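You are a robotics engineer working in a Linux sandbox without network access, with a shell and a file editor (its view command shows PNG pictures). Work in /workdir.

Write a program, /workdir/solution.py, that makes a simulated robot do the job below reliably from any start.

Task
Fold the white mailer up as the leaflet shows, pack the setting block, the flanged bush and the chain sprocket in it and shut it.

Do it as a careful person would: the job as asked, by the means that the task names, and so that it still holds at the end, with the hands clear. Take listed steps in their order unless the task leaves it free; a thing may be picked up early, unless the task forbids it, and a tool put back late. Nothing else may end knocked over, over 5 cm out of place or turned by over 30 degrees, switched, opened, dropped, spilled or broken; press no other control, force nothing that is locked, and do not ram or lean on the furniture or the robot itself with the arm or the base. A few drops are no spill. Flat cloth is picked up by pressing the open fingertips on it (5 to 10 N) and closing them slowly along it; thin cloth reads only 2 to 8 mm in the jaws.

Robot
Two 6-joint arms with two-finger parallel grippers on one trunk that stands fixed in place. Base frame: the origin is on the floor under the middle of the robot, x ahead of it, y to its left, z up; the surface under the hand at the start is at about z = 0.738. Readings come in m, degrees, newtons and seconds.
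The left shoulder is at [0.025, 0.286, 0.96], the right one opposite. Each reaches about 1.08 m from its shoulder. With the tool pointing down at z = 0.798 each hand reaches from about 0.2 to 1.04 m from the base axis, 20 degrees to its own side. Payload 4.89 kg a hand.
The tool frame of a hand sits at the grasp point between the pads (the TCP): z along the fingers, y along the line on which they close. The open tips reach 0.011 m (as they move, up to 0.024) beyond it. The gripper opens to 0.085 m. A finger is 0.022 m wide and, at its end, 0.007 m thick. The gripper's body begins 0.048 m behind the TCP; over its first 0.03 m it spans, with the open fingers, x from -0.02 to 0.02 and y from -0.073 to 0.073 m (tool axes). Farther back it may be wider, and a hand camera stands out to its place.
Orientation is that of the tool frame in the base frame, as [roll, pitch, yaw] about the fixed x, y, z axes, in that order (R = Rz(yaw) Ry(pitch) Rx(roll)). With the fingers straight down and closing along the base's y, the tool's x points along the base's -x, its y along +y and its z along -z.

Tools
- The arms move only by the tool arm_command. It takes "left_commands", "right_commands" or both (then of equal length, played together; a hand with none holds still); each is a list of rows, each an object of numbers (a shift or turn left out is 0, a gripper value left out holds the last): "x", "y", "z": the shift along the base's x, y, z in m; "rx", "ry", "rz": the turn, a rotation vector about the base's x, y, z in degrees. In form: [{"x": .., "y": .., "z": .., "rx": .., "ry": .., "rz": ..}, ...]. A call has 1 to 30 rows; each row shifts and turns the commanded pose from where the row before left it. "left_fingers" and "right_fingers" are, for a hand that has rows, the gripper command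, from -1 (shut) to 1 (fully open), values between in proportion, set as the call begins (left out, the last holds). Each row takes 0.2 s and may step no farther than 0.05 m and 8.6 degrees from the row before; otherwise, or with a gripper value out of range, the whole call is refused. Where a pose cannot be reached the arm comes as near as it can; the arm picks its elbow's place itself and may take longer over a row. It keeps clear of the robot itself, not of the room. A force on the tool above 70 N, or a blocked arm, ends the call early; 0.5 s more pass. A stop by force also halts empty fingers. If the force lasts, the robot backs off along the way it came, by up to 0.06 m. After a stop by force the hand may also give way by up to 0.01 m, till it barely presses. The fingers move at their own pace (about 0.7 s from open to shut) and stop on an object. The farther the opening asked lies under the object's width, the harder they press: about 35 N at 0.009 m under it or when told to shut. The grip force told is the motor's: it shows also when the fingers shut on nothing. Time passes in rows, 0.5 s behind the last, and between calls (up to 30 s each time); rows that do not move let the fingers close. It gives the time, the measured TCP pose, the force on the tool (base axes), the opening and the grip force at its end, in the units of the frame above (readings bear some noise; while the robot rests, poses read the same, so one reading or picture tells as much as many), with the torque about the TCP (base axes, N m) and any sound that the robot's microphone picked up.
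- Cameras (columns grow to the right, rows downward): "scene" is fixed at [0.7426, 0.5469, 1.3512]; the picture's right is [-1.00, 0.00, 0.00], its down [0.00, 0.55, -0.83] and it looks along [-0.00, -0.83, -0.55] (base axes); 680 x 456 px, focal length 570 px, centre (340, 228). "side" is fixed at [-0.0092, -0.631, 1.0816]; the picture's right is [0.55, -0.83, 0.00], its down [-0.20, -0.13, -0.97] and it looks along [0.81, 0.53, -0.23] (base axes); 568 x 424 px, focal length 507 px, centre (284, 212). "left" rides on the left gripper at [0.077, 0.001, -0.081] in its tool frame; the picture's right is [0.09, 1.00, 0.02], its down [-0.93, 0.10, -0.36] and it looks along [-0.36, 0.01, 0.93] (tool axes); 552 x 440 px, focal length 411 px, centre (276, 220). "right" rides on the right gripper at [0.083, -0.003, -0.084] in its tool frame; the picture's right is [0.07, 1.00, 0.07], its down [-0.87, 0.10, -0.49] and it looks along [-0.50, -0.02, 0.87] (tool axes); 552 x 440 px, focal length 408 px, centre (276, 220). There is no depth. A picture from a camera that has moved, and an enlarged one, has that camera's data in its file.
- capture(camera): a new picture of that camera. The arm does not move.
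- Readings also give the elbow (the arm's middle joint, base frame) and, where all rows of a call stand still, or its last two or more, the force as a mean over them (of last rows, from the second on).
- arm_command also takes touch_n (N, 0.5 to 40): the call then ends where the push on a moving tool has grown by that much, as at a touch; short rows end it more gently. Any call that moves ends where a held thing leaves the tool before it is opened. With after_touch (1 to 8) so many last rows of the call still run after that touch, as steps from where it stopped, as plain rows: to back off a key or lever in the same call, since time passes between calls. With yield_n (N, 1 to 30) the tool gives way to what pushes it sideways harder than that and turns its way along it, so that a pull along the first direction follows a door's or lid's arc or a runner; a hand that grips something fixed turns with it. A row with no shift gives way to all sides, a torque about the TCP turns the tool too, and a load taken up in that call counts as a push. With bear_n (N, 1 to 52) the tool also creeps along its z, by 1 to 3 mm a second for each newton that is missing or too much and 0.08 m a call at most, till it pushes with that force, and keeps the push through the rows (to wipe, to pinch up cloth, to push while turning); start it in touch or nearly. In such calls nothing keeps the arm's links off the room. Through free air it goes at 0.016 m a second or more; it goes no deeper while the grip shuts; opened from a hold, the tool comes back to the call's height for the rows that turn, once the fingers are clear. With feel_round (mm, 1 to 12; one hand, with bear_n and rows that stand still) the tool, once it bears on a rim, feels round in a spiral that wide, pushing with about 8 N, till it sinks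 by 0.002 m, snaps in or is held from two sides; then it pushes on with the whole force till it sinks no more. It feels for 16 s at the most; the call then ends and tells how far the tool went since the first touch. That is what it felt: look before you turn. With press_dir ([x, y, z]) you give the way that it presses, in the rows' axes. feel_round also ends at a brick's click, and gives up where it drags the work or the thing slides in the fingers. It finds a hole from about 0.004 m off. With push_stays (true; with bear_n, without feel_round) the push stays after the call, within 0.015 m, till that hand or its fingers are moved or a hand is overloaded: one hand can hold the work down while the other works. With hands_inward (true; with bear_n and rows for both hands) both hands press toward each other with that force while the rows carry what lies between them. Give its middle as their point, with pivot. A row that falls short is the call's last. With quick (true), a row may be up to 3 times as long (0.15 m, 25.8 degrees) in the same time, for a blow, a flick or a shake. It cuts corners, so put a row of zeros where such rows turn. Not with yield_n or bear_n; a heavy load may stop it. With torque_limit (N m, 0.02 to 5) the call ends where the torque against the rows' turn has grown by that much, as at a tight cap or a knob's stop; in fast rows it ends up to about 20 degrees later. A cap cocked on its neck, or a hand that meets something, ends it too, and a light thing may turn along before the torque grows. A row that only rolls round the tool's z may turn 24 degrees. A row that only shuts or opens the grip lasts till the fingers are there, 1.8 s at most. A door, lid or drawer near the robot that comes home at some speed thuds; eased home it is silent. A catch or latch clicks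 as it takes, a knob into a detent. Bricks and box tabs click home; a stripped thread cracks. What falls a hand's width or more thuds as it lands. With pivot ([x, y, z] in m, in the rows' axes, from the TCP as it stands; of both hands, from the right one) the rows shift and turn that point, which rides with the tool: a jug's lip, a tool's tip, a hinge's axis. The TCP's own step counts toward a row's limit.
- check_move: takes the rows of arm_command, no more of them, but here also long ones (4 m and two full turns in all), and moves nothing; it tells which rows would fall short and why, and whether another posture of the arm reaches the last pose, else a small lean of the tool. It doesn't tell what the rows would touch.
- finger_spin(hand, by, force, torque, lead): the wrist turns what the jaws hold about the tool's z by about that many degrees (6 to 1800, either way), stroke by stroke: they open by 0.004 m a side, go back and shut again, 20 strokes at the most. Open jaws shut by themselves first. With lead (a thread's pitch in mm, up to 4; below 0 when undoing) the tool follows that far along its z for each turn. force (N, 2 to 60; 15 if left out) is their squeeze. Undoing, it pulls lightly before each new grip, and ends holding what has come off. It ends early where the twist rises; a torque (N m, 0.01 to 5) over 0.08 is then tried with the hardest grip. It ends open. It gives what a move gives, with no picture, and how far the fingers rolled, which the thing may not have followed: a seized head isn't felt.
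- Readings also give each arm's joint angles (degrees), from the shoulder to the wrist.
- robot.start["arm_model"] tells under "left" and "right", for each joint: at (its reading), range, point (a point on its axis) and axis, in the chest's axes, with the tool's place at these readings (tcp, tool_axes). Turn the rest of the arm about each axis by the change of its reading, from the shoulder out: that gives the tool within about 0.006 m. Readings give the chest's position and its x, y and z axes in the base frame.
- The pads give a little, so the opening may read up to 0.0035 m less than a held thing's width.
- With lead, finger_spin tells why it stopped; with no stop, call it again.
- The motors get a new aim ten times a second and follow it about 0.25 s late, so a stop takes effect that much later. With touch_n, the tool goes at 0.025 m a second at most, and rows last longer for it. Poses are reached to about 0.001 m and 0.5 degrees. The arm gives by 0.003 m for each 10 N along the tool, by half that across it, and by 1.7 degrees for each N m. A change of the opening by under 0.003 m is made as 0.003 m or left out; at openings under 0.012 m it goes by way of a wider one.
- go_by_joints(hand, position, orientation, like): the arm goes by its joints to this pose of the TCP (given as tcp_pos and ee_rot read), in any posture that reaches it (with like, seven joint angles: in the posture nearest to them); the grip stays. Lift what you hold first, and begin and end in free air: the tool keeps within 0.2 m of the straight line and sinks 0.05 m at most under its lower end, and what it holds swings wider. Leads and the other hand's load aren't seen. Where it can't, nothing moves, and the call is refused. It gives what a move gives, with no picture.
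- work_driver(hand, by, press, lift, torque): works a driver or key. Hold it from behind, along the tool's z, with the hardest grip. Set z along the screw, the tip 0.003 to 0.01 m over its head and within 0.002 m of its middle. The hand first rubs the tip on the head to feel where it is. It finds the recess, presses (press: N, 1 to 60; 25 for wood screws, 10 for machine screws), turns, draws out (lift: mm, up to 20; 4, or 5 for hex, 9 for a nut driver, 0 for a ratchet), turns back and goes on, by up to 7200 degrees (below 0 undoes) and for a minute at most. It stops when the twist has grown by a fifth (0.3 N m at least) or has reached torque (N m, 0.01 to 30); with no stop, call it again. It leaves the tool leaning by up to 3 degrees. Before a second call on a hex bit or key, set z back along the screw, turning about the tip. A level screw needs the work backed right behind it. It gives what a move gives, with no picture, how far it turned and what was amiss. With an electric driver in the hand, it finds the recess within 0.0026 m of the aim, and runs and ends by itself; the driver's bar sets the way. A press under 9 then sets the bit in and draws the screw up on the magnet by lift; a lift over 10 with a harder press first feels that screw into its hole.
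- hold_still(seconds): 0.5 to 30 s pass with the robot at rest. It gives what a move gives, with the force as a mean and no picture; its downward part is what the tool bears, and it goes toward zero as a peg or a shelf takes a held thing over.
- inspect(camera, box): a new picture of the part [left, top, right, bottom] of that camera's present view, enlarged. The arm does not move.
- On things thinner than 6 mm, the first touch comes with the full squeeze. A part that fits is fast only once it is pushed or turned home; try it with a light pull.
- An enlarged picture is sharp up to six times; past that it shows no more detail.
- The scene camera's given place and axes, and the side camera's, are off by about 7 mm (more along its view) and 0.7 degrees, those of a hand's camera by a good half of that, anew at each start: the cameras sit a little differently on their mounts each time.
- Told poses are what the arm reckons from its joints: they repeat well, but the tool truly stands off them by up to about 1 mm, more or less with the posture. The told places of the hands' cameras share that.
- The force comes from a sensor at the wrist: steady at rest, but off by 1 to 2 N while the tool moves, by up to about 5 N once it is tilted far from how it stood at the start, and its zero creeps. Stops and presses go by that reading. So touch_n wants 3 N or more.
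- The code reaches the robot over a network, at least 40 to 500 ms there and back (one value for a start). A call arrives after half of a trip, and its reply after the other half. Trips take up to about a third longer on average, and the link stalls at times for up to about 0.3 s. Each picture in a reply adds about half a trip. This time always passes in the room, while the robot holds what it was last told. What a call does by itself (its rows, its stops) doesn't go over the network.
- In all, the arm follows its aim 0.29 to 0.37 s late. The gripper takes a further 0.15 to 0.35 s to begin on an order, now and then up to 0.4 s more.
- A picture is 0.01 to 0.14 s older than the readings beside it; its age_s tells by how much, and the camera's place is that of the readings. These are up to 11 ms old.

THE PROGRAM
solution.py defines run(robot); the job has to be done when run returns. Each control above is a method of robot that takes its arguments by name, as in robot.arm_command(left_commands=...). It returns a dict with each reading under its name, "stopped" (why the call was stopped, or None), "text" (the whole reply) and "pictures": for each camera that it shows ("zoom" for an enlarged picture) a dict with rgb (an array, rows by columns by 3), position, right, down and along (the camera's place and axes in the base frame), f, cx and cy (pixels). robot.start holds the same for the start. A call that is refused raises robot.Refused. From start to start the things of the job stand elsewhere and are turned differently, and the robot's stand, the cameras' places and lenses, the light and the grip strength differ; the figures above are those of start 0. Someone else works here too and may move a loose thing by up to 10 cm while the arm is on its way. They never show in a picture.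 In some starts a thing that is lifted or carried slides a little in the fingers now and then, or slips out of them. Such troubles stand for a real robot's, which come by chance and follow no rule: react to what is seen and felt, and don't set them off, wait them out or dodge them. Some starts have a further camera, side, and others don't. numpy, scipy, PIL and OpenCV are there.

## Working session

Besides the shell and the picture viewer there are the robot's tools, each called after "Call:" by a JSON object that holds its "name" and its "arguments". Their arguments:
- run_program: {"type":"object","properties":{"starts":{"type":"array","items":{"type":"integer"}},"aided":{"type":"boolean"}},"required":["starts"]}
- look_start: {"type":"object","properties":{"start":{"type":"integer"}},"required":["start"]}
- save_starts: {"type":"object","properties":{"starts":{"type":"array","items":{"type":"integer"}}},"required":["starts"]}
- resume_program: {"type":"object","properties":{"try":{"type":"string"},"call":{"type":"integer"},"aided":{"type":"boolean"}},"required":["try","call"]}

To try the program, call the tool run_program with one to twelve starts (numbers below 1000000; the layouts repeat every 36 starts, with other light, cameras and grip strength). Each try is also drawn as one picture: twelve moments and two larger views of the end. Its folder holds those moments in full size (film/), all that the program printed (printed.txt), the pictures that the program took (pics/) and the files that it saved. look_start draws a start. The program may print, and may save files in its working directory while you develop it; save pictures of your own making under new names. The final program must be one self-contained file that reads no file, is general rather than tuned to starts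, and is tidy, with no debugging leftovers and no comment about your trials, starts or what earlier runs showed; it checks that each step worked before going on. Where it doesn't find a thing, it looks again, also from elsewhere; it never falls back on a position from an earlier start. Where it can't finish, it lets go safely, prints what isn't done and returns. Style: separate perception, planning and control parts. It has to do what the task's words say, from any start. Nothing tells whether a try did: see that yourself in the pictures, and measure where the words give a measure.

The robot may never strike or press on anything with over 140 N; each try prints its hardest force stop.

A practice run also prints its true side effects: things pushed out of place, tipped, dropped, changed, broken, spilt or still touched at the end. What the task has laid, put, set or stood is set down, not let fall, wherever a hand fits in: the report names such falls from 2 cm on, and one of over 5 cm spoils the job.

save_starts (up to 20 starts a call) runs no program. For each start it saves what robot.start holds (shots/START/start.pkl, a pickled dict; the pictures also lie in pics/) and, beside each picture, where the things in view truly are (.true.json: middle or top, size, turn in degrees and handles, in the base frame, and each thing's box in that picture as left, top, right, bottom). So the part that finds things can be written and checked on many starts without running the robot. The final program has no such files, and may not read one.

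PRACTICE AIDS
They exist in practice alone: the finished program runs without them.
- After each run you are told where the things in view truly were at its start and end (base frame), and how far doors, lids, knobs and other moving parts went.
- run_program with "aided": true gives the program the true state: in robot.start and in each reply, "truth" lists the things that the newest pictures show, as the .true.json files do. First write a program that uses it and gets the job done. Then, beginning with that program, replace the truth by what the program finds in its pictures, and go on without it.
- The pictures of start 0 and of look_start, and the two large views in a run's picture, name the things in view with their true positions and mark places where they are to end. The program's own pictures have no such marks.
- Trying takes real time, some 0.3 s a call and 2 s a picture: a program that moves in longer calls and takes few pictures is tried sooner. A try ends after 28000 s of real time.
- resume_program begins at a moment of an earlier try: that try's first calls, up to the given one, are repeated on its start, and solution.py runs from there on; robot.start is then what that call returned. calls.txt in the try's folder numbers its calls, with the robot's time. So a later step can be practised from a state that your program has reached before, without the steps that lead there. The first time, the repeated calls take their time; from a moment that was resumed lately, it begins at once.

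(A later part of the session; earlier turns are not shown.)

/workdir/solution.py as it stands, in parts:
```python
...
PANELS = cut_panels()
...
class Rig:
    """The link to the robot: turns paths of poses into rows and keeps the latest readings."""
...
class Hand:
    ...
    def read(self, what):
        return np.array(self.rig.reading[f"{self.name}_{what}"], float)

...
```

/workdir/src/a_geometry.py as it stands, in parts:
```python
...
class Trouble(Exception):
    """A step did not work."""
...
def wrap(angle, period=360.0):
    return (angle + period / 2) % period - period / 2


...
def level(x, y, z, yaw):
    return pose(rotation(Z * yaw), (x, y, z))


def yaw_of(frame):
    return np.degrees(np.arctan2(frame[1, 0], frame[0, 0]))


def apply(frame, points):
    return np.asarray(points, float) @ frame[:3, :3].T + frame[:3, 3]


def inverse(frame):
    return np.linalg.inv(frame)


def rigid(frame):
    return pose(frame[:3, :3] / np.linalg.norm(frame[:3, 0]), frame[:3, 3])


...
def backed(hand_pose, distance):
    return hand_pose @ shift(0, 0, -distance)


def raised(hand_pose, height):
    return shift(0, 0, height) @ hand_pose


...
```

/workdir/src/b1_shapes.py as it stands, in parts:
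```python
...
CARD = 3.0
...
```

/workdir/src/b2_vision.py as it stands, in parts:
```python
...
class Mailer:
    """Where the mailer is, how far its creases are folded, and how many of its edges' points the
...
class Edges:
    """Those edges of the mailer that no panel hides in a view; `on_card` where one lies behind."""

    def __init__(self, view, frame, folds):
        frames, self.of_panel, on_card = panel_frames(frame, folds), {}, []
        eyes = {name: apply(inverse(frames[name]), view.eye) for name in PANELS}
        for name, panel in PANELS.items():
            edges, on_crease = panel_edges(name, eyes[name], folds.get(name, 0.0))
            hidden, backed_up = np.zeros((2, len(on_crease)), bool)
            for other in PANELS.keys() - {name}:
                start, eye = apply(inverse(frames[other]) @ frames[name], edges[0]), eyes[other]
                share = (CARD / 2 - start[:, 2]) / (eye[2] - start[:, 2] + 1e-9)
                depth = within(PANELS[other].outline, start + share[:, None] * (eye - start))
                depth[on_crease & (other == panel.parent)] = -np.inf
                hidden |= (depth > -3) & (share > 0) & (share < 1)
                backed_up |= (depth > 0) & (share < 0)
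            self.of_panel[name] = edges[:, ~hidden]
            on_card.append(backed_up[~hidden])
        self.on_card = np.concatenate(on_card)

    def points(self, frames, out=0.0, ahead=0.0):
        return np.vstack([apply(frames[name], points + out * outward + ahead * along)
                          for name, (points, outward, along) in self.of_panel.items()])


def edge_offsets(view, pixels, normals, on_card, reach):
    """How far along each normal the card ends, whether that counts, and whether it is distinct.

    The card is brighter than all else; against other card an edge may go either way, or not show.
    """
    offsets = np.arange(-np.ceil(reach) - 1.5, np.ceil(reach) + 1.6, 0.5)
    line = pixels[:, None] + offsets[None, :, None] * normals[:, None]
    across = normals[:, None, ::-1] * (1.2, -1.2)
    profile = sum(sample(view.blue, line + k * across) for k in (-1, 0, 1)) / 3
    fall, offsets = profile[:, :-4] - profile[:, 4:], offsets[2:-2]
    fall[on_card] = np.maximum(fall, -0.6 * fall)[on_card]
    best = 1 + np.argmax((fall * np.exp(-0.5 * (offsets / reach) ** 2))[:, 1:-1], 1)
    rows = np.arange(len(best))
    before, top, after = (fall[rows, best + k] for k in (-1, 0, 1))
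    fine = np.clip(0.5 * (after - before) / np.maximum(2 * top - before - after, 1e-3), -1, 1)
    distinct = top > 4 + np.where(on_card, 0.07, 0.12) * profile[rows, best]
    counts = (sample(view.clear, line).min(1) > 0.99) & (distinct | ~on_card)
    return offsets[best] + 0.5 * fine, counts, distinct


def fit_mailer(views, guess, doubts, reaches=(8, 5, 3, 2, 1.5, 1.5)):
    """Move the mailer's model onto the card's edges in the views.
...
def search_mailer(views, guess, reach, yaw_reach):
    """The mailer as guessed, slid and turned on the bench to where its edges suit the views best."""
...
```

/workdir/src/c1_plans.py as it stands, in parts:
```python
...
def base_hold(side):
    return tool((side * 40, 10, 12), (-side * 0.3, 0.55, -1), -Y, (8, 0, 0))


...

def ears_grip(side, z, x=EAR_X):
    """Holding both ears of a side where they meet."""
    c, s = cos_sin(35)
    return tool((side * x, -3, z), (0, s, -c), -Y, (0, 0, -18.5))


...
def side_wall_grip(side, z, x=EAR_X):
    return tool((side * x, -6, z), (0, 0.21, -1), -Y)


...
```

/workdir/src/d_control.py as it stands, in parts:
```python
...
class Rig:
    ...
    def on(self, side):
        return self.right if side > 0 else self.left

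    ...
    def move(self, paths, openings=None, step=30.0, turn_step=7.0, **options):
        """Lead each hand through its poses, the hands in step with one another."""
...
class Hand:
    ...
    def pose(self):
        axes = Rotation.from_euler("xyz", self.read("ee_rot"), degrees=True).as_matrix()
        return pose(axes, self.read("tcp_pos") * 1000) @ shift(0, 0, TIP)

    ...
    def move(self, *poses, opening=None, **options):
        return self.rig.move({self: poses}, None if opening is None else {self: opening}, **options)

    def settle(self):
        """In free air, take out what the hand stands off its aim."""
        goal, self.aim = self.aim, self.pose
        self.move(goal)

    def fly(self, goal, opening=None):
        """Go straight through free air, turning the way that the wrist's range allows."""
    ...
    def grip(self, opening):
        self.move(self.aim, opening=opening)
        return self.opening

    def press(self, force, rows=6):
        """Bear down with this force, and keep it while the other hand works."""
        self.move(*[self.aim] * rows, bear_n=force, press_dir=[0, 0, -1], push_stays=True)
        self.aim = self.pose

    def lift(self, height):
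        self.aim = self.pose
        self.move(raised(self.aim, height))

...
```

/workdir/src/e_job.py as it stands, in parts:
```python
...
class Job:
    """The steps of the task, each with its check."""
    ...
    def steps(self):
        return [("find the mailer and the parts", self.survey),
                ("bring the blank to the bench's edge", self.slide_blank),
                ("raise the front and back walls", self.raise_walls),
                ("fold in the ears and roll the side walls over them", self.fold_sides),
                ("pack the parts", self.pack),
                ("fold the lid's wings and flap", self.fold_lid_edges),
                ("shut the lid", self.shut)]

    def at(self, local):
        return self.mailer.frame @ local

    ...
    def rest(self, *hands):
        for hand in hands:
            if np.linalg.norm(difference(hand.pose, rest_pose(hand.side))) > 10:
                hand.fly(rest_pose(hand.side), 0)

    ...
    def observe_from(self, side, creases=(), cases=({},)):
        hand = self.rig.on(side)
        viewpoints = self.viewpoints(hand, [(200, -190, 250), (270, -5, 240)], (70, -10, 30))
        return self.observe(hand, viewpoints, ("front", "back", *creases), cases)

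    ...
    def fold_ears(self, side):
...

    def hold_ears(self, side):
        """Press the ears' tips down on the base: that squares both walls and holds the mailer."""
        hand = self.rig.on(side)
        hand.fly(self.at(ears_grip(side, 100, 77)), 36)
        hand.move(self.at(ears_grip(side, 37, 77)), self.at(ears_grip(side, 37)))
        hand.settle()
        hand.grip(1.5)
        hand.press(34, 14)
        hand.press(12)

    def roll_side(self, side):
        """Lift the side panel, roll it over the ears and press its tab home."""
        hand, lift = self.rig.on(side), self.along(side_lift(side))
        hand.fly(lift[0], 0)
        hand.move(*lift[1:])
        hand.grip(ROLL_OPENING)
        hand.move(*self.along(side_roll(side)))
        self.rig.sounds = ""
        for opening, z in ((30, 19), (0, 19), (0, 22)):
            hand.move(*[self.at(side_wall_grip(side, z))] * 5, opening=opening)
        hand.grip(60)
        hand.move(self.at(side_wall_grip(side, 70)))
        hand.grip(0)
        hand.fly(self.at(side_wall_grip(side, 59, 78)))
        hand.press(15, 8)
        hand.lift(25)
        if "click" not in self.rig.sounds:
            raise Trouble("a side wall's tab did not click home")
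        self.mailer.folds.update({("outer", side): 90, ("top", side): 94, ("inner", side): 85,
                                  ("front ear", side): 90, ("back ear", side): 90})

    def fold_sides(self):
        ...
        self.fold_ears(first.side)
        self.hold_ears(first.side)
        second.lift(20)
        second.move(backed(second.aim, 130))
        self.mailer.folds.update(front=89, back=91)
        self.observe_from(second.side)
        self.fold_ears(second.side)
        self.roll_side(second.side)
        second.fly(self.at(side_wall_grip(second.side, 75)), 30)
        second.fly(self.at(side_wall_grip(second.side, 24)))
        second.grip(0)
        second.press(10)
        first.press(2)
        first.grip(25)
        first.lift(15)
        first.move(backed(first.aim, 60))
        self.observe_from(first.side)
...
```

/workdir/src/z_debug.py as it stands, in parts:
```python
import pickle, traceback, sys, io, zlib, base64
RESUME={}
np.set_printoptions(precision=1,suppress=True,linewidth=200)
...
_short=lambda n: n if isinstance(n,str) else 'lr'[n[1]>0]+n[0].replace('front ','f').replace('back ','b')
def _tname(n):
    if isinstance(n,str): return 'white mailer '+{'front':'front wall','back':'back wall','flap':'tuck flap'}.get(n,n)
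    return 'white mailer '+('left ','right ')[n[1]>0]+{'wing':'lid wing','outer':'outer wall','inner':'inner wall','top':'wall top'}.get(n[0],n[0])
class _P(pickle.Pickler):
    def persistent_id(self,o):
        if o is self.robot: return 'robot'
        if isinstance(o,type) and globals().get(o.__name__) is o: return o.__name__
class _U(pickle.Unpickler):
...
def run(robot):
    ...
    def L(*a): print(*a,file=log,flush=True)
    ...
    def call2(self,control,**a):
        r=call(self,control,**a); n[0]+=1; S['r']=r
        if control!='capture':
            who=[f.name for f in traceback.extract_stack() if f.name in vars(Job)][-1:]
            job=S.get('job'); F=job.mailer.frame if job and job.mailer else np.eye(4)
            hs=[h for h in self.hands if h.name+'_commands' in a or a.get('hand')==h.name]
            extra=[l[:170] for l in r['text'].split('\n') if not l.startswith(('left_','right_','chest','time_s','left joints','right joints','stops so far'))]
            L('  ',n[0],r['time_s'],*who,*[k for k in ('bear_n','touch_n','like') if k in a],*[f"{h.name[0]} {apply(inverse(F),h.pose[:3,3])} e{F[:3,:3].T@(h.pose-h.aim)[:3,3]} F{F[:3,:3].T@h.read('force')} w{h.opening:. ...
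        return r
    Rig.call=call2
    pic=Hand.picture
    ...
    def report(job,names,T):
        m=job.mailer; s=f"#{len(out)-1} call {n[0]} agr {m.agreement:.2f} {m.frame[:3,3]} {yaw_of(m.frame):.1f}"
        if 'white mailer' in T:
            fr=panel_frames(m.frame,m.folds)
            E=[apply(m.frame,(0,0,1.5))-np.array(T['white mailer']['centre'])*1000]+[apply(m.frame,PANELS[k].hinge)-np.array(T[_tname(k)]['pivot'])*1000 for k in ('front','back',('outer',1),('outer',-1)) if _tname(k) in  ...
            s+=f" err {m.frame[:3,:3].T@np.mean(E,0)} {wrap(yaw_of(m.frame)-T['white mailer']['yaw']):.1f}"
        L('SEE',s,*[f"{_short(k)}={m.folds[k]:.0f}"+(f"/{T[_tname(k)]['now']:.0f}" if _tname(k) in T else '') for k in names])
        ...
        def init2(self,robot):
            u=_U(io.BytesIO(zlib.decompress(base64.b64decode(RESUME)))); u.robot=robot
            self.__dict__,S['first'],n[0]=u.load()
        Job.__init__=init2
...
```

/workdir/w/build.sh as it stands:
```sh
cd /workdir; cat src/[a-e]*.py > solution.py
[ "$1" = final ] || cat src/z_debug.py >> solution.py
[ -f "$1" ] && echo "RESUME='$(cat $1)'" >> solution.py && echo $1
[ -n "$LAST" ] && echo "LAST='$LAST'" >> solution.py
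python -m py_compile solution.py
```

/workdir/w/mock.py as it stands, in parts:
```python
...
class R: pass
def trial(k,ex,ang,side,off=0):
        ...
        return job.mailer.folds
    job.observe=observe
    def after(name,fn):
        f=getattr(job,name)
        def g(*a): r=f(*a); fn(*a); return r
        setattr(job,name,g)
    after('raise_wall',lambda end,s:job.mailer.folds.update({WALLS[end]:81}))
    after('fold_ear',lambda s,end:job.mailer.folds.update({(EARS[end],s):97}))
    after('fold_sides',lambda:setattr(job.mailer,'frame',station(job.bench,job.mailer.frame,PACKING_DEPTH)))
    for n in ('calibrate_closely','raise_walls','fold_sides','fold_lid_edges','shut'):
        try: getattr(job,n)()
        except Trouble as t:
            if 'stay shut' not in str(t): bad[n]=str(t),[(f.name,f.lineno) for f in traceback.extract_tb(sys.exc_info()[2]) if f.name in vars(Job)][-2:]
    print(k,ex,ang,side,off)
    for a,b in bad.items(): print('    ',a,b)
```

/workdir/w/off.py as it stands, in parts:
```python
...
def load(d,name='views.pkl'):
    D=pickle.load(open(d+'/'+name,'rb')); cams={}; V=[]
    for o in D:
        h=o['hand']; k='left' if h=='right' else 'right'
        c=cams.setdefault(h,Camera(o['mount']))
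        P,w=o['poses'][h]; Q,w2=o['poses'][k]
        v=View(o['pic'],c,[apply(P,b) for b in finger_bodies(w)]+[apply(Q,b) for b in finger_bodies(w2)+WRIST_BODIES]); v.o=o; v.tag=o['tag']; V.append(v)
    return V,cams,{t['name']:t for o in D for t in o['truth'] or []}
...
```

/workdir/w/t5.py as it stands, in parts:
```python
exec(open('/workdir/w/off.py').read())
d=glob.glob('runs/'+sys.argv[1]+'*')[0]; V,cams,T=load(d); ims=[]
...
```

```bash
cd /workdir && head -14 runs/037_start28/printed.txt | cut -c1-250; echo; head -22 runs/038_start28/printed.txt | cut -c1-250; echo; tail -12 runs/036_start28/printed.txt | cut -c1-250
```

```text
  frame [ 0.6102 -0.0738  0.7445] -100.48
   r: e [-0.  -0.1 -0.3] F [-0.1  0.3  0.3] | fw=88 lbe=90 lfe=90 rfe=90 riw=106 rlw=-1 row=90 rwt=73 (0.61, -0.074, -100.0, 0)
    0.0 [80.1 -6.5 69.1]
   r: e [-0.3 -0.3 -2.9] F [-2.5  0.2  4.6] | fw=88 lbe=90 lfe=90 rfe=89 riw=103 rlw=-1 row=90 rwt=76 (0.61, -0.074, -100.0, 0)
    0.0 [77.4 -6.2 55.6]
!! 382.2  heard: click r: e [-0.2  0.1 -0.5] F [-2.1 -1.3  9.6]
   heard: click r: e [-0.2  0.1 -0.5] F [-2.1 -1.3  9.6] | fw=88 lbe=90 lfe=90 rfe=89 riw=98 rlw=-1 row=90 rwt=81 (0.61, -0.074, -100.0, 0)
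    0.0 [77.2 -6.2 55.1]
   r: e [-0.1  0.1 -1.5] F [-0.3 -2.5 20.3] | fw=88 lbe=90 lfe=90 rfe=89 riw=84 rlw=-1 row=90 rwt=95 (0.61, -0.074, -100.0, 0)
    0.0 [77.1 -6.1 53.6]
   r: e [-0.1  0.1 -0.1] F [ 1.  -4.3 29.8] | fw=88 lbe=90 lfe=90 rfe=89 riw=84 rlw=-1 row=90 rwt=95 (0.61, -0.074, -100.0, 0)
    0.0 [77.  -6.  53.5]
   r: e [  1.5   0.1 -13.4] F [-0.4  0.6 -0.2] | fw=88 lbe=90 lfe=90 rfe=89 riw=84 rlw=-1 row=90 rwt=95 (0.61, -0.073, -100.0, 0)
    0.0 [81.6 -5.9 56.6]

  frame [ 0.6099 -0.0731  0.7445] -100.32
  frame [ 0.6096 -0.073   0.7445] -100.05
   l: e [-0.4 -0.2 -0.3] F [ 0.3 -0.8  0.5] | bw=91 fw=88 lbe=89 lfe=90 rfe=90 riw=86 rlw=-1 row=90 rwt=95 (0.61, -0.073, -100.0, 0)
[-3.8, 44.8, 0.0, 108.5, 134.1, 37.3, -23.4]
   l: e [ 0.3  0.3 -0.2] F [-0.7 -3.  -1.5] | fw=88 liw=6 low=54 lwt=7 rbe=90 rfe=90 riw=86 rlw=-1 row=90 rwt=95 (0.61, -0.073, -100.0, 1)
   l: e [ 0.3  0.3 -0.2] F [-0.7 -3.  -1.5] | fw=88 liw=6 low=66 lwt=7 rbe=90 rfe=90 riw=86 rlw=-1 row=90 rwt=95 (0.61, -0.073, -100.0, 1)
   l: e [ 0.3 -0.3  0.5] F [-1.9  0.3  1.5] | lbe=90 lfe=90 liw=12 low=90 lwt=74 rbe=90 rfe=90 riw=86 row=90 rwt=95 (0.61, -0.073, -100.0, 0)
   l: e [ 1.1 -0.3  0.8] F [ 2.5 -0.4  3.1] | lbe=90 lfe=90 liw=45 low=90 lwt=99 rbe=90 rfe=90 riw=86 rlw=-1 row=90 rwt=95 (0.61, -0.073, -100.0, 0)
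   l: e [ 0.9 -0.8  1.4] F [ 2.6 -1.8  4.6] | lbe=90 lfe=90 liw=58 low=90 lwt=99 rbe=90 rfe=90 riw=86 rlw=-1 row=90 rwt=95 (0.61, -0.073, -100.0, 0)
    0.0308 [-78.9  -6.8  20.4]
   l: e [-1.3 -0.3  2.5] F [-2.9 -3.7  7. ] | lbe=90 lfe=90 liw=110 low=90 lwt=70 rbe=89 rfe=89 riw=86 rlw=-1 row=90 rwt=95 (0.611, -0.072, -100.0, 0)
    0.0097 [-81.3  -6.3  21.5]
   l: e [-0.5 -0.4 -0.7] F [-2.7 -1.1  0.5] | lbe=90 lfe=90 liw=110 low=90 lwt=70 rbe=90 rfe=90 riw=86 rlw=-1 row=90 rwt=95 (0.611, -0.073, -100.0, 0)
    0.0091 [-80.5  -6.4  21.3]
   l: e [-0.5 -0.4 -0.7] F [-2.7 -1.1  0.5] | lbe=90 lfe=90 liw=103 low=90 lwt=76 rbe=90 rfe=90 riw=86 rlw=-1 row=90 rwt=95 (0.611, -0.073, -100.0, 0)
    0.0604 [-79.2  -6.3  21.7]
!! 429.6  heard: click l: e [ 0.7 -0.3 -6.4] F [ 0.7 -4.4 15.4]
   heard: click l: e [ 0.7 -0.3 -6.4] F [ 0.7 -4.4 15.4] | lbe=89 lfe=89 liw=85 low=89 lwt=95 rbe=90 rfe=90 riw=86 row=90 rwt=95 (0.611, -0.073, -100.0, 0)
    0.0 [-77.2  -6.3  52.6]
{'stopped': None, 'time_s': 429.6, 'heard': 'click', 'pictures': {}}
  frame [ 0.6107 -0.0728  0.7445] -100.38
   l: e [-0.5 -0.4 -6.3] F [ 0.1 -0.8  1.3] | bw=91 fw=89 liw=85 l=-1 rbe=90 rfe=90 riw=86 rlw=-1 row=90 rwt=95 (0.611, -0.073, -100.0, 0)

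   r: e [ 1.  -0.1 -0.4] F [ 0.5 -0.9  0.7] | lbe=90 lfe=90 rbe=90 rfe=90 riw=110 rlw=-1 row=90 rwt=71 (0.61, -0.074, -100.0, 0)
    0.0091 32.3
   r: e [ 0.6  0.5 -1.2] F [-0.1  0.1 -0.8] | lbe=90 lfe=90 rbe=90 rfe=90 riw=110 rlw=-1 row=90 rwt=70 (0.611, -0.074, -100.0, 0)
    0.0091 31.4
   r: e [0.8 0.3 1.4] F [0.3 0.2 3.6] | lbe=90 lfe=90 rbe=90 rfe=90 riw=110 rlw=-1 row=90 rwt=71 (0.611, -0.074, -100.0, 0)
    0.0091 32.1
   r: e [0.7 0.2 5.2] F [ 1.9 -3.3 14.3] | lbe=90 lfe=90 rbe=90 rfe=90 riw=109 rlw=-1 row=90 rwt=71 (0.611, -0.074, -100.0, 0)
    0.0091 31.9
   r: e [-0.   0.1 -0.3] F [ 2.2 -3.  18. ] | lbe=90 lfe=90 rbe=90 rfe=90 riw=109 rlw=-1 row=90 rwt=72 (0.611, -0.074, -100.0, 0)
    0.0091 31.6
   r: e [-0.   0.1 -0.3] F [ 2.2 -3.  18. ] | lbe=90 lfe=90 rbe=90 rfe=90 riw=106 rlw=-1 row=90 rwt=72 (0.61, -0.074, -100.0, 0)
    0.0496 0.0
```

```bash
cd /workdir && head -7 runs/036_start28/printed.txt | cut -c1-200; head -9 runs/035_start28/printed.txt | cut -c1-200; python - <<'E'
p='src/z_debug.py'; s=open(p).read()
s=s.replace('''        return r
    Rig.call=call2''','''            if who and who[0] in PEEK: peek()
        return r
    def peek():
        T={}
        for c in PEEKCAMS:
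            n[0]+=1; T.update({t['name']:t for t in robot.capture(camera=c).get('truth') or []})
        L('      ',*[f"{_short(k)}={T[_tname(k)]['now']:.1f}" for k in PANELS if k!='base' and _tname(k) in T and abs(T[_tname(k)]['now'])>2],*[T[k][q] for k in T if k=='white mailer' for q in ('centre','yaw')])
    globals().update(peek=peek,L=L)
    Rig.call=call2''')
s=s.replace("RESUME={}","RESUME={}; PEEK=(); PEEKCAMS=('scene',)")
open(p,'w').write(s)
s=open('w/build.sh').read().replace('python -m','[ -f "$2" ] && cat $2 >> solution.py\npython -m'); open('w/build.sh','w').write(s)
E
sed -n '32,40p' runs/050_start28/calls.txt; head -2 runs/050_start28/calls.txt
```

```text
  frame [ 0.61   -0.073   0.7445] -100.0
   r: e [-1.8 -0.3  2.5] F [-6.4 -2.1  9.3] | lbe=90 lfe=90 rbe=95 rfe=93 riw=58 rlw=-1 row=90 rwt=99 (0.61, -0.074, -100.0, 0)
    0.0312 3.8
   r: e [-0.2  0.   3.6] F [-1.1 -1.5 10.3] | lbe=90 lfe=90 rbe=89 rfe=89 riw=99 rlw=-1 row=89 rwt=73 (0.61, -0.075, -100.0, 0)
    0.0148 31.3
   r: e [1.  0.2 1.4] F [ 2.4 -1.9  6.6] | lbe=90 lfe=90 rbe=90 rfe=90 riw=110 rlw=-1 row=90 rwt=70 (0.61, -0.074, -100.0, 0)
    0.0091 31.8
  frame [ 0.6062 -0.072   0.7445] -100.29
[29.4, 34.7, 0.0, 109.5, 177.6, 100.7, 15.8]
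   l: e [0.5 0.1 0.2] F [-0.3 -0.9  1.1] | bw=75 fw=80 lbe=90 lfe=90 rbe=-1 rfe=-1 (0.606, -0.072, -100.0, 0)
[-79.8  -5.2  23.7]
   l: e [0.1 0.2 0.3] F [-3.3 -8.2 13.3] | bw=92 fw=88 lbe=90 lfe=90 rbe=-1 rfe=-1 (0.607, -0.072, -101.0, 0)
[-79.7  -5.   24. ]
  frame [ 0.6084 -0.0731  0.7445] -100.71
   r: e [  0.5  -1.1 -11.4] F [-0.6  2.2  0.5] | bw=92 fw=88 lbe=90 lfe=90 l=-1 rfe=-1 rlw=-1 (0.609, -0.073, -101.0, 0)
[-22.2, 20.3, 0.0, 144.0, 146.9, 32.6, -110.8]
32 62.4 s arm_command
33 62.5 s capture
34 66.8 s arm_command
35 69.8 s arm_command
36 69.9 s capture
37 73.1 s arm_command
38 75.9 s arm_command
39 76.0 s capture
40 77.3 s arm_command
1 1.7 s arm_command
2 3.7 s arm_command
```

```bash
cd /workdir && python - <<'E'
p='src/z_debug.py'; s=open(p).read()
s+='''def adopt(job,x,y,yaw,**folds):
    job.rig.reading=job.rig.robot.start
    for h in job.hands: h.aim=h.pose
    m=job.mailer; m.frame=level(x,y,m.frame[2,3],yaw)@inverse(rigid(m.frame))@m.frame
    m.folds.update({k:folds[_short(k)] for k in PANELS if _short(k) in folds})
'''
open(p,'w').write(s)
E
cat > w/x.py <<'E'
PEEK=('fold_sides',)
def fold_sides(self):
    adopt(self,617.5,-3.3,-100.6,front=78,back=76,lfear=96,lbear=96)
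    side=-1; hand=self.rig.left; second=self.rig.right
    hand.fly(self.at(ears_grip(side, 100, 77)), 36)
    hand.move(self.at(ears_grip(side, 37, 77)), self.at(ears_grip(side, 37)))
    hand.settle()
    hand.grip(1.5)
    second.lift(20)
    second.move(backed(second.aim, 130))
    for z in (33,30,27,25,23,22,21,20,19,17,15,19,22,24,25,26,27,28):
        hand.move(*[self.at(ears_grip(side, z))]*2)
Job.fold_sides=fold_sides
E
LAST=fold_sides sh w/build.sh runs/048_start28/state_fold_sides_214.txt w/x.py
```

```text
runs/048_start28/state_fold_sides_214.txt
```

Call:
{"name": "resume_program", "arguments": {"try": "050_start28", "call": 250, "aided": true}}

```text
start 28: the program ran to its end; ended at 594 s after 48 calls; force stops 0; side effects: spares box is still touched; spares box left front ear is still touched; spares box left back ear is still touched; spares box left side is still touched; picture: runs/051_start28/film.png
truly, at the start (base frame, m): white mailer middle [0.739, -0.076, 0.746], turned -87.0 degrees; setting block middle [0.897, 0.148, 0.754], turned -17.0 degrees; white mailer inside top [0.743, -0.076, 0.747], turned -87.0 degrees; flanged bush middle [0.927, -0.371, 0.754], turned -156.0 degrees; chain sprocket middle [0.758, 0.278, 0.755], turned 176.0 degrees; white mailer right inner wall middle [0.747, -0.238, 0.746], turned to 0.0 degrees (shut 90.0, open 0.0); white mailer right front ear middle [0.67, -0.182, 0.746], turned to -0.0 degrees (shut 90.0, open 0.0); white mailer right wall top middle [0.746, -0.211, 0.746], turned to -0.0 degrees (shut 90.0, open 0.0); white mailer right outer wall middle [0.744, -0.184, 0.746], turned to -0.0 degrees (shut 90.0, open 0.0); white mailer left front ear middle [0.659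, 0.022, 0.746], turned to -0.0 degrees (shut 90.0, open 0.0); white mailer left inner wall middle [0.73, 0.087, 0.746], turned to 0.0 degrees (shut 90.0, open 0.0); white mailer left wall top middle [0.731, 0.06, 0.746], turned to -0.0 degrees (shut 90.0, open 0.0); white mailer right back ear middle [0.819, -0.174, 0.746], turned to 0.0 degrees (shut 90.0, open 0.0); white mailer left outer wall middle [0.733, 0.032, 0.746], turned to -0.0 degrees (shut 90.0, open 0.0); white mailer front wall middle [0.663, -0.08, 0.746], turned to 0.0 degrees (shut 90.0, open 0.0); white mailer left back ear middle [0.808, 0.03, 0.746], turned to 0.0 degrees (shut 90.0, open 0.0)
truly, at the end (base frame, m): white mailer middle [0.622, -0.003, 0.75], turned -101.0 degrees; setting block middle [0.908, 0.225, 0.754], turned -76.0 degrees; white mailer inside top [0.625, -0.004, 0.751], turned -101.0 degrees; flanged bush middle [0.927, -0.371, 0.754], turned -156.0 degrees; chain sprocket middle [0.806, 0.327, 0.755], turned 176.0 degrees; white mailer left front ear middle [0.607, 0.081, 0.774], turned to 90.2 degrees (shut 90.0, open 0.0); white mailer left back ear middle [0.664, 0.07, 0.772], turned to 90.1 degrees (shut 90.0, open 0.0); white mailer left outer wall middle [0.641, 0.103, 0.75], turned to 0.0 degrees (shut 90.0, open 0.0); white mailer left wall top middle [0.646, 0.131, 0.75], turned to 0.2 degrees (shut 90.0, open 0.0); white mailer left inner wall middle [0.651, 0.157, 0.75], turned to 0.1 degrees (shut 90.0, open 0.0); white mailer front wall middle [0.571, 0.006, 0.774], turned to 89.0 degrees (shut 90.0, open 0.0); white mailer left lid wing middle [0.685, 0.076, 0.85], turned to 0.1 degrees (shut 90.0, open 0.0); white mailer back wall middle [0.671, -0.012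, 0.774], turned to 92.4 degrees (shut 90.0, open 0.0); white mailer right lid wing middle [0.653, -0.1, 0.849], turned to 0.1 degrees (shut 90.0, open 0.0); white mailer right front ear middle [0.551, -0.094, 0.773], turned to -1.4 degrees (shut 90.0, open 0.0); white mailer lid middle [0.669, -0.012, 0.848], turned to -0.3 degrees (shut 90.0, open 0.0)
truly, parts that move: white mailer right inner wall turns from 90 (shut) to 0 (open) degrees: 0 at the start, 0 to 0 on the way, 0 at the end; white mailer right front ear turns from 90 (shut) to 0 (open) degrees: -0 at the start, -1.5 to -0 on the way, -1.4 at the end; white mailer right wall top turns from 90 (shut) to 0 (open) degrees: -0 at the start, -0 to -0 on the way, -0 at the end; white mailer right outer wall turns from 90 (shut) to 0 (open) degrees: -0 at the start, -1.7 to -0 on the way, 0 at the end; white mailer left front ear turns from 90 (shut) to 0 (open) degrees: -0 at the start, -1.2 to 163.3 on the way, 90.2 at the end; white mailer left inner wall turns from 90 (shut) to 0 (open) degrees: 0 at the start, 0 to 0.1 on the way, 0.1 at the end; white mailer left wall top turns from 90 (shut) to 0 (open) degrees: -0 at the start, -0 to 0.2 on the way, 0.2 at the end; white mailer right back ear turns from 90 (shut) to 0 (open) degrees: 0 at the start, -0.2 to 0 on the way, -0.2 at the end
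The mailer is folded, packed and shut.
```

```bash
cd /workdir; tail -n +6 runs/051*/log.txt | paste - - | sed 's/  */ /g; s/fold_sides//' | cut -c1-220
```

```text
 219 567.6  l [-79.8 7.4 21.9] e[ 0.2 -0.3 0.1] F[ 0. -1.2 1.5] w35.9	 front=77.2 back=76.0 lfear=94.7 lbear=95.3 [0.617, -0.003, 0.746] -101.0
 221 569.3  l [-80. 7.6 22. ] e[-0. 0. 0.1] F[-0.6 -1.6 1.7] w3.2	 front=77.2 back=76.0 lfear=89.5 lbear=89.3 [0.617, -0.003, 0.746] -101.0
 223 570.4  r [40.7 16.3 16.4] e[ 0.1 -0.7 -11.3] F[-0. 1.8 0.7] w0.0	 front=77.2 back=76.0 lfear=89.6 lbear=89.5 [0.618, -0.003, 0.746] -101.0
 225 572.2  r [ 74.7 -46.1 125.5] e[ 0.2 -0.9 -10.7] F[-0. 2.4 0.1] w0.0	 front=77.2 back=76.0 lfear=89.7 lbear=89.6 [0.618, -0.003, 0.746] -100.0
 227 573.3  l [-79.9 7.9 21.9] e[0.1 0.3 4.1] F[-0.7 -2.9 8.9] w3.2	 front=77.3 back=76.1 lfear=89.8 lbear=89.7 [0.618, -0.003, 0.746] -101.0
 229 574.5  l [-79.6 7.6 21.8] e[0.4 0. 7. ] F[-0.6 -4.3 14. ] w2.9	 front=77.5 back=76.6 lfear=90.2 lbear=90.1 [0.618, -0.003, 0.746] -101.0
 231 575.6  l [-79. 7.1 20.8] e[ 1. -0.5 9. ] F[-0.8 -8.7 19.6] w2.9	 front=78.0 back=77.9 lfear=90.7 lbear=90.6 [0.618, -0.003, 0.746] -101.0
 233 576.8  l [-78.9 6.6 19.6] e[ 1.1 -1.1 9.9] F[-1.2 -8.2 19.3] w3.2	 front=78.8 back=79.5 lfear=90.9 lbear=90.9 [0.618, -0.003, 0.746] -101.0
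 235 577.9  l [-78.7 6.8 18.2] e[ 1.3 -0.8 10.4] F[ -1.1 -10.8 20. ] w3.2	 front=79.9 back=81.3 lfear=90.8 lbear=90.8 [0.619, -0.004, 0.746] -100.0
 237 579.1  l [-78.9 6.6 16.5] e[ 1.1 -1. 9.7] F[-1.1 -9.6 19.5] w3.2	 front=81.3 back=83.3 lfear=90.6 lbear=90.6 [0.619, -0.004, 0.746] -100.0
 239 580.2  l [-79. 6.9 14.6] e[ 1. -0.7 8.8] F[-0.6 -9.1 17.9] w3.2	 front=83.2 back=85.6 lfear=90.5 lbear=90.6 [0.62, -0.004, 0.746] -100.0
 241 581.4  l [-79. 6.8 12.3] e[ 1. -0.9 7.5] F[-0.9 -8.1 16.5] w3.2	 front=85.3 back=88.2 lfear=90.3 lbear=90.3 [0.62, -0.004, 0.746] -100.0
 243 582.6  l [-79.2 7.1 10.6] e[ 0.8 -0.5 6.8] F[ 0.4 -7.7 14.8] w2.9	 front=87.0 back=90.1 lfear=90.2 lbear=90.2 [0.621, -0.004, 0.746] -100.0
 245 583.7  l [-79.1 6.9 8.9] e[ 0.9 -0.7 7.1] F[-0.4 -7.6 14.9] w2.9	 front=88.8 back=92.2 lfear=90.2 lbear=90.2 [0.621, -0.004, 0.746] -100.0
 247 584.9  l [-79.1 6.9 8.7] e[ 0.9 -0.8 8.9] F[-1. -8.1 18.9] w2.9	 front=89.2 back=92.4 lfear=90.2 lbear=90.3 [0.621, -0.004, 0.746] -100.0
 249 586.1  l [-79. 7.2 8.7] e[ 1. -0.5 4.9] F[-0.3 -5.4 11.6] w2.9	 front=89.1 back=92.5 lfear=90.2 lbear=90.3 [0.621, -0.004, 0.746] -100.0
 251 587.2  l [-79.3 7.9 8.8] e[0.7 0.3 2. ] F[ 0.8 -2.8 5.4] w2.9	 front=89.1 back=92.4 lfear=90.2 lbear=90.2 [0.621, -0.004, 0.746] -101.0
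 253 589.2  l [-80.2 7.4 8.8] e[-0.2 -0.2 -0. ] F[ 0.4 -0.6 1.4] w2.9	 front=89.0 back=92.4 lfear=90.2 lbear=90.2 [0.621, -0.003, 0.746] -101.0
 255 590.4  l [-80.5 7.4 9.8] e[-0.5 -0.2 -0.1] F[-0. -0.9 0.7] w2.9	 front=89.0 back=92.4 lfear=90.2 lbear=90.2 [0.621, -0.003, 0.747] -101.0
 257 591.5  l [-80.6 7.3 10.9] e[-0.6 -0.3 0. ] F[ 0.3 -1.4 0.7] w2.9	 front=89.0 back=92.4 lfear=90.2 lbear=90.1 [0.621, -0.003, 0.748] -101.0
 259 592.7  l [-80.5 7.4 12. ] e[-0.5 -0.2 0.1] F[ 0.4 -1.9 0.7] w2.9	 front=89.0 back=92.4 lfear=90.2 lbear=90.1 [0.621, -0.003, 0.749] -101.0
 261 593.8  l [-80.6 7.6 12.8] e[-0.6 0. -0.1] F[ 0.3 -1.2 0.4] w2.9	 front=89.0 back=92.4 lfear=90.2 lbear=90.1 [0.622, -0.003, 0.75] -101.0
BENCH [599.8 0. 745.1] -10.8	
```

```bash
cd /workdir && python - <<'E'
p='src/b2_vision.py'; s=open(p).read()
s=s.replace('''            self.of_panel[name] = edges[:, ~hidden]
            on_card.append(backed_up[~hidden])
''','''            points, outward, along = edges[:, backed_up & ~hidden]
            thick = (np.sum(outward * (eyes[name] - points), 1) > 0) & ~on_crease[backed_up & ~hidden]
            points[thick, 2] = CARD - points[thick, 2]
            self.of_panel[name] = np.hstack([edges[:, ~hidden], [points, -outward, along]])
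            on_card += [backed_up[~hidden], np.ones(len(points), bool)]
''')
s=s.replace('''    """Those edges of the mailer that no panel hides in a view; `on_card` where one lies behind."""
''','''    """Where card ends in a view of the mailer.

    An edge with other card behind it (`on_card`) is also where that card ends, the other way round.
    """
''')
s=s.replace("    fall[on_card] = np.maximum(fall, -0.6 * fall)[on_card]\n","")
s=s.replace("against other card an edge may go either way, or not show.","against other card an edge need not show.")
open(p,'w').write(s)
E
cat > w/t6.py <<'E'
exec(open('/workdir/w/off.py').read())
z=open('src/z_debug.py').read(); exec(z[z.index('_short='):z.index('class _P')])
np.set_printoptions(precision=1)
for pat in sys.argv[1:]:
  for d in sorted(glob.glob('runs/'+pat+'*')):
    V,cams,T=load(d); G={}
    for i,v in enumerate(V):
        if 'guess' in v.o and v.o['guess'][2]: G.setdefault(id(v.o['guess']),[]).append(v); v.i=i
    for vs in G.values():
        vs=vs[:2]; v=vs[0]; v.camera.error=v.o['error']; F,folds,creases,cases=v.o['guess']
        R=sorted([fit_mailer(vs,search_mailer(vs,Mailer(F,{**folds,**c}),9,4),{"x": 8, "y": 8, "yaw": 4,**{n:8 for n in creases}}) for c in cases],key=lambda m:-m.evidence); m=R[0]
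        T={t['name']:t for v in vs for t in v.o['truth'] or []}; s=''
        if 'white mailer' in T:
            E=[apply(m.frame,(0,0,1.5))-np.array(T['white mailer']['centre'])*1000]+[apply(m.frame,PANELS[k].hinge)-np.array(T[_tname(k)]['pivot'])*1000 for k in ('front','back',('outer',1),('outer',-1)) if _tname(k) in T]
            s=f" err {m.frame[:3,:3].T@np.mean(E,0)} {wrap(yaw_of(m.frame)-T['white mailer']['yaw']):.1f}"
        print(d[5:],v.i,[r.evidence.item() for r in R[:2]],'%.2f'%m.agreement,s,*[f"{_short(k)}={m.folds[k]:.1f}"+(f"/{T[_tname(k)]['now']:.1f}" if _tname(k) in T else '') for k in creases])
E
python w/t6.py 048 050
```

```text
048_start28 37 [348, 230] 0.98  err [ 0.2 -0.5  0.3] 0.1 front=-0.1/0.0 back=0.1/0.0
048_start28 38 [382, 160] 0.89  err [ 0.1 -0.7  0.3] 0.2 front=81.9/82.1 back=0.2/-0.0
048_start28 39 [309, 170] 0.85  err [-0.2 -0.3  0.3] -0.1 front=79.4/79.8 back=79.9/80.4
048_start28 40 [119] 0.82  err [-1.   0.1  0.6] -0.0 front=79.9/82.1 back=75.4/75.4
048_start28 41 [89] 0.81  err [-0.9  0.1  0.6] 0.0 front=79.9/82.1 back=75.3/75.4
048_start28 42 [195, 158] 0.96  err [-0.5  0.3  0.6] 0.3 front=78.5/78.2 back=75.7/76.0 lfear=100.2/100.2 lbear=94.3/94.2
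048_start28 43 [191, 160] 0.95  err [-0.4  0.1  0.6] 0.3 front=78.9/79.1 back=75.7/76.0 lfear=100.6/100.8 lbear=94.3/94.2
048_start28 44 [193, 160] 0.95  err [-0.4  0.2  0.6] 0.3 front=78.6/78.6 back=75.7/76.0 lfear=100.8/100.8 lbear=94.2/94.2
050_start28 0 [386] 0.85  err [-0.4  0.1  0.6] 0.2 front=81.4/82.1 back=75.9/76.2
050_start28 2 [296] 0.83  err [ 0.2 -0.2  0.6] 0.3 front=81.2/82.1 back=75.8/76.2
050_start28 4 [450, 349] 0.93  err [-0.   0.1  0.6] 0.3 front=76.8/77.2 back=75.7/76.0 lfear=94.6/94.7 lbear=95.5/95.3
050_start28 6 [236] 0.93  err [-0.7  1.5  0.6] -0.0 front=89.8/90.7 back=92.5/92.6
050_start28 8 [355, 294] 0.93  err [-0.5  1.1  0.6] -0.0 front=90.2/90.7 back=92.4/92.6 rfear=96.6/96.9 rbear=97.6/97.3
```

```bash
cd /workdir && python - <<'E'
p='src/e_job.py'; s=open(p).read()
old=s[s.index("    def hold_ears"):s.index("    def roll_side")]
s=s.replace(old,'''    def hold_base(self, hand):
        hold = self.at(base_hold(hand.side))
        hand.fly(backed(hold, 130), 0)
        hand.fly(hold)
        hand.press(25)

    def hold_ears(self, hand):
        hand.fly(self.at(ears_grip(hand.side, 100, 77)), 36)
        hand.move(self.at(ears_grip(hand.side, 37, 77)), self.at(ears_grip(hand.side, 37)))
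        hand.settle()
        if hand.grip(1.5) < 2:
            raise Trouble("the ears are not between the fingers")

    def fold_all_ears(self):
        first, second = self.rig.on(-self.side), self.rig.on(self.side)
        self.rest(first)
        self.hold_base(second)
        self.observe_from(first.side)
        self.fold_ears(first.side)
        self.hold_ears(first)
        second.lift(20)
        second.move(backed(second.aim, 130))
        self.square_walls(first)
        self.fold_ears(second.side)

    def square_walls(self, holder):
        """Draw the held ears down, which pulls the walls in, until one of them is upright."""
        for _ in range(4):
            folds = self.mailer.folds
            drop = min((UPRIGHT - folds[wall]) / rate for wall, rate in TILT_PER_DROP.items())
            if drop < 1.2:
                return
            drop = holder.sink(drop, 32)
            holder.press(9)
            folds.update({wall: folds[wall] + drop * rate for wall, rate in TILT_PER_DROP.items()})
            self.observe_from(-holder.side)
        raise Trouble("the walls do not come upright")

''')
old=s[s.index("    def fold_sides"):s.index("        second.fly(self.at(side_wall_grip(second.side, 75)), 30)")]
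s=s.replace(old,'''    def roll_sides(self):
        first, second = self.rig.on(-self.side), self.rig.on(self.side)
        self.roll_side(second.side)
''')
s=s.replace('''                ("fold in the ears and roll the side walls over them", self.fold_sides),''','''                ("turn the mailer to the front", self.turn_to_front),
                ("fold in the ears", self.fold_all_ears),
                ("roll the side walls over the ears", self.roll_sides),''')
open(p,'w').write(s)
p='src/c1_plans.py'; s=open(p).read()
s=s.replace('''def ears_grip(''','''UPRIGHT = 89.5  # a wall that leans in is in the way of the side walls
TILT_PER_DROP = {"front": 0.95, "back": 1.25}  # degrees for each millimetre that held ears sink


def ears_grip(''')
open(p,'w').write(s)
p='src/d_control.py'; s=open(p).read()
s=s.replace('''    def lift(self, height):''','''    def sink(self, depth, most_force):
        """Go down against a resistance under which the arm gives; returns how far it went."""
        top = self.pose[2, 3]
        for _ in range(20):
            left = depth - (top - self.pose[2, 3])
            if left < 0.7 or self.read("force")[2] > most_force:
                break
            self.move(*[raised(self.aim, -min(left / 2.2, 3.5))] * 2)
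        return top - self.pose[2, 3]

    def lift(self, height):''')
open(p,'w').write(s)
p='src/z_debug.py'; s=open(p).read()
s=s.replace("self.__dict__,S['first'],n[0]=u.load()","self.__dict__,S['first'],n[0]=u.load(); S['first']=globals().get('FIRST') or S['first']; n[0]=globals().get('CALL') or n[0]")
open(p,'w').write(s)
p='w/mock.py'; s=open(p).read()
s=s.replace("after('fold_sides'","job.square_walls=lambda h:None; after('roll_sides'").replace("'fold_sides',","'turn_to_front','fold_all_ears','roll_sides',")
open(p,'w').write(s)
E
echo "PEEK=('roll_side','shut','fold_wing','fold_lid_edges')" > w/x.py; sh w/build.sh - w/x.py
```

```text
(no output)
```

Call:
{"name": "run_program", "arguments": {"starts": [28,30], "aided": true}}

```text
start 28: the program ran to its end; ended at 600 s after 287 calls; force stops 0; side effects: spares box is still touched; spares box left front ear is still touched; spares box left back ear is still touched; spares box right inner is still touched; spares box left side is still touched; picture: runs/052_start28/film.png
truly, at the start (base frame, m): white mailer middle [0.739, -0.076, 0.746], turned -87.0 degrees; setting block middle [0.897, 0.148, 0.754], turned -17.0 degrees; white mailer inside top [0.743, -0.076, 0.747], turned -87.0 degrees; flanged bush middle [0.927, -0.371, 0.754], turned -156.0 degrees; chain sprocket middle [0.758, 0.278, 0.755], turned 176.0 degrees; white mailer right inner wall middle [0.747, -0.238, 0.746], turned to 0.0 degrees (shut 90.0, open 0.0); white mailer right front ear middle [0.67, -0.182, 0.746], turned to -0.0 degrees (shut 90.0, open 0.0); white mailer right wall top middle [0.746, -0.211, 0.746], turned to -0.0 degrees (shut 90.0, open 0.0); white mailer right outer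 wall middle [0.744, -0.184, 0.746], turned to -0.0 degrees (shut 90.0, open 0.0); white mailer left front ear middle [0.659, 0.022, 0.746], turned to -0.0 degrees (shut 90.0, open 0.0); white mailer left inner wall middle [0.73, 0.087, 0.746], turned to 0.0 degrees (shut 90.0, open 0.0); white mailer left wall top middle [0.731, 0.06, 0.746], turned to -0.0 degrees (shut 90.0, open 0.0); white mailer right back ear middle [0.819, -0.174, 0.746], turned to 0.0 degrees (shut 90.0, open 0.0); white mailer left outer wall middle [0.733, 0.032, 0.746], turned to -0.0 degrees (shut 90.0, open 0.0); white mailer front wall middle [0.663, -0.08, 0.746], turned to 0.0 degrees (shut 90.0, open 0.0); white mailer left back ear middle [0.808, 0.03, 0.746], turned to 0.0 degrees (shut 90.0, open 0.0)
truly, at the end (base frame, m): white mailer middle [0.623, -0.004, 0.755], turned -100.0 degrees; setting block middle [0.908, 0.225, 0.754], turned -76.0 degrees; white mailer inside top [0.627, -0.004, 0.757], turned -100.0 degrees; flanged bush middle [0.927, -0.371, 0.754], turned -156.0 degrees; chain sprocket middle [0.806, 0.328, 0.755], turned 176.0 degrees; white mailer right inner wall middle [0.61, -0.08, 0.844], turned to -4.8 degrees (shut 90.0, open 0.0); white mailer left front ear middle [0.609, 0.082, 0.769], turned to 90.9 degrees (shut 90.0, open 0.0); white mailer left back ear middle [0.666, 0.071, 0.769], turned to 90.9 degrees (shut 90.0, open 0.0); white mailer left outer wall middle [0.642, 0.102, 0.746], turned to 6.2 degrees (shut 90.0, open 0.0); white mailer right wall top middle [0.61, -0.08, 0.817], turned to -0.8 degrees (shut 90.0, open 0.0); white mailer left wall top middle [0.647, 0.129, 0.746], turned to 0.1 degrees (shut 90.0, open 0.0); white mailer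 right lid wing middle [0.659, -0.089, 0.864], turned to -3.2 degrees (shut 90.0, open 0.0); white mailer right outer wall middle [0.609, -0.083, 0.789], turned to 89.5 degrees (shut 90.0, open 0.0); white mailer right front ear middle [0.582, -0.071, 0.786], turned to 99.7 degrees (shut 90.0, open 0.0); white mailer right back ear middle [0.639, -0.081, 0.786], turned to 100.0 degrees (shut 90.0, open 0.0); white mailer left inner wall middle [0.652, 0.156, 0.746], turned to 0.1 degrees (shut 90.0, open 0.0)
truly, parts that move: white mailer right inner wall turns from 90 (shut) to 0 (open) degrees: 0 at the start, -8.8 to 15 on the way, -4.8 at the end; white mailer right front ear turns from 90 (shut) to 0 (open) degrees: -0 at the start, -3 to 172 on the way, 99.7 at the end; white mailer right wall top turns from 90 (shut) to 0 (open) degrees: -0 at the start, -0.8 to 31 on the way, -0.8 at the end; white mailer right outer wall turns from 90 (shut) to 0 (open) degrees: -0 at the start, -2.2 to 91.4 on the way, 89.5 at the end; white mailer left front ear turns from 90 (shut) to 0 (open) degrees: -0 at the start, -6.1 to 172 on the way, 90.9 at the end; white mailer left inner wall turns from 90 (shut) to 0 (open) degrees: 0 at the start, 0 to 0.1 on the way, 0.1 at the end; white mailer left wall top turns from 90 (shut) to 0 (open) degrees: -0 at the start, -0 to 0.1 on the way, 0.1 at the end; white mailer right back ear turns from 90 (shut) to 0 (open) degrees: 0 at the start, -3.7 to 172 on the way, 100 at the end
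at call 287 ['roll_sides', 'roll_side']
Stopped: a side wall's tab did not click home. Not done: roll the side walls over the ears; pack the parts; fold the lid's wings and flap; shut the lid.

start 30: the program ran to its end; ended at 110 s after 52 calls; force stops 0; side effects: none; picture: runs/052_start30/film.png
truly, at the start (base frame, m): white mailer middle [0.727, 0.284, 0.747], turned 139.0 degrees; setting block middle [0.922, -0.091, 0.755], turned -150.0 degrees; white mailer inside top [0.725, 0.281, 0.748], turned 139.0 degrees; flanged bush middle [0.688, 0.599, 0.754], turned 91.0 degrees; chain sprocket middle [0.78, 0.602, 0.755], turned -94.0 degrees; white mailer tuck flap middle [0.583, 0.117, 0.747], turned to -0.0 degrees (shut 90.0, open 0.0); white mailer lid middle [0.629, 0.17, 0.747], turned to -0.0 degrees (shut 90.0, open 0.0); white mailer right inner wall middle [0.604, 0.39, 0.747], turned to 0.0 degrees (shut 90.0, open 0.0); white mailer left lid wing middle [0.696, 0.111, 0.747], turned to 0.0 degrees (shut 90.0, open 0.0); white mailer right wall top middle [0.625, 0.373, 0.747], turned to -0.0 degrees (shut 90.0, open 0.0); white mailer right lid wing middle [0.561, 0.228, 0.747], turned to 0.0 degrees (shut 90.0, open 0.0); white mailer right back ear middle [0.601, 0.294, 0.747], turned to 0.0 degrees (shut 90.0, open 0.0); white mailer back wall middle [0.678, 0.226, 0.747], turned to -0.0 degrees (shut 90.0, open 0.0); white mailer right outer wall middle [0.646, 0.354, 0.747], turned to -0.0 degrees (shut 90.0, open 0.0); white mailer left back ear middle [0.756, 0.161, 0.747], turned to 0.0 degrees (shut 90.0, open 0.0); white mailer right front ear middle [0.699, 0.407, 0.747], turned to -0.0 degrees (shut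 90.0, open 0.0)
truly, at the end (base frame, m): white mailer middle [0.727, 0.284, 0.747], turned 139.0 degrees; setting block middle [0.947, -0.158, 0.755], turned -90.0 degrees; white mailer inside top [0.725, 0.281, 0.748], turned 139.0 degrees; flanged bush middle [0.688, 0.599, 0.754], turned 91.0 degrees; chain sprocket middle [0.78, 0.602, 0.755], turned -94.0 degrees; white mailer right inner wall middle [0.604, 0.39, 0.747], turned to -0.0 degrees (shut 90.0, open 0.0); white mailer left inner wall middle [0.851, 0.177, 0.747], turned to -0.0 degrees (shut 90.0, open 0.0); white mailer right wall top middle [0.625, 0.373, 0.747], turned to -0.0 degrees (shut 90.0, open 0.0); white mailer right outer wall middle [0.646, 0.354, 0.747], turned to 0.0 degrees (shut 90.0, open 0.0); white mailer left lid wing middle [0.696, 0.111, 0.747], turned to 0.0 degrees (shut 90.0, open 0.0); white mailer left back ear middle [0.756, 0.161, 0.747], turned to 0.0 degrees (shut 90.0, open 0.0); white mailer right back ear middle [0.601, 0.294, 0.747], turned to 0.0 degrees (shut 90.0, open 0.0); white mailer left wall top middle [0.83, 0.195, 0.747], turned to -0.0 degrees (shut 90.0, open 0.0); white mailer right front ear middle [0.699, 0.407, 0.747], turned to -0.0 degrees (shut 90.0, open 0.0); white mailer right lid wing middle [0.561, 0.228, 0.747], turned to 0.0 degrees (shut 90.0, open 0.0); white mailer left outer wall middle [0.809, 0.213, 0.747], turned to 0.0 degrees (shut 90.0, open 0.0)
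truly, parts that move: white mailer tuck flap turns from 90 (shut) to 0 (open) degrees: -0 at the start, -0 to -0 on the way, -0 at the end; white mailer lid turns from 90 (shut) to 0 (open) degrees: -0 at the start, -0 to -0 on the way, 0 at the end; white mailer right inner wall turns from 90 (shut) to 0 (open) degrees: 0 at the start, 0 to 0 on the way, -0 at the end; white mailer left lid wing turns from 90 (shut) to 0 (open) degrees: 0 at the start, 0 to 0 on the way, 0 at the end; white mailer right wall top turns from 90 (shut) to 0 (open) degrees: -0 at the start, -0 to -0 on the way, -0 at the end; white mailer right lid wing turns from 90 (shut) to 0 (open) degrees: 0 at the start, 0 to 0 on the way, 0 at the end; white mailer right back ear turns from 90 (shut) to 0 (open) degrees: 0 at the start, 0 to 0 on the way, 0 at the end; white mailer back wall turns from 90 (shut) to 0 (open) degrees: -0 at the start, -0 to -0 on the way, -0 at the end
at call 52 ['slide_blank', 'clear_way', 'park', 'locate']
Stopped: the right arm has no posture for a pose. Not done: bring the blank to the bench's edge; raise the front and back walls; turn the mailer to the front; fold in the ears; roll the side walls over the ears; pack the parts; fold the lid's wings and flap; shut the lid.
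```

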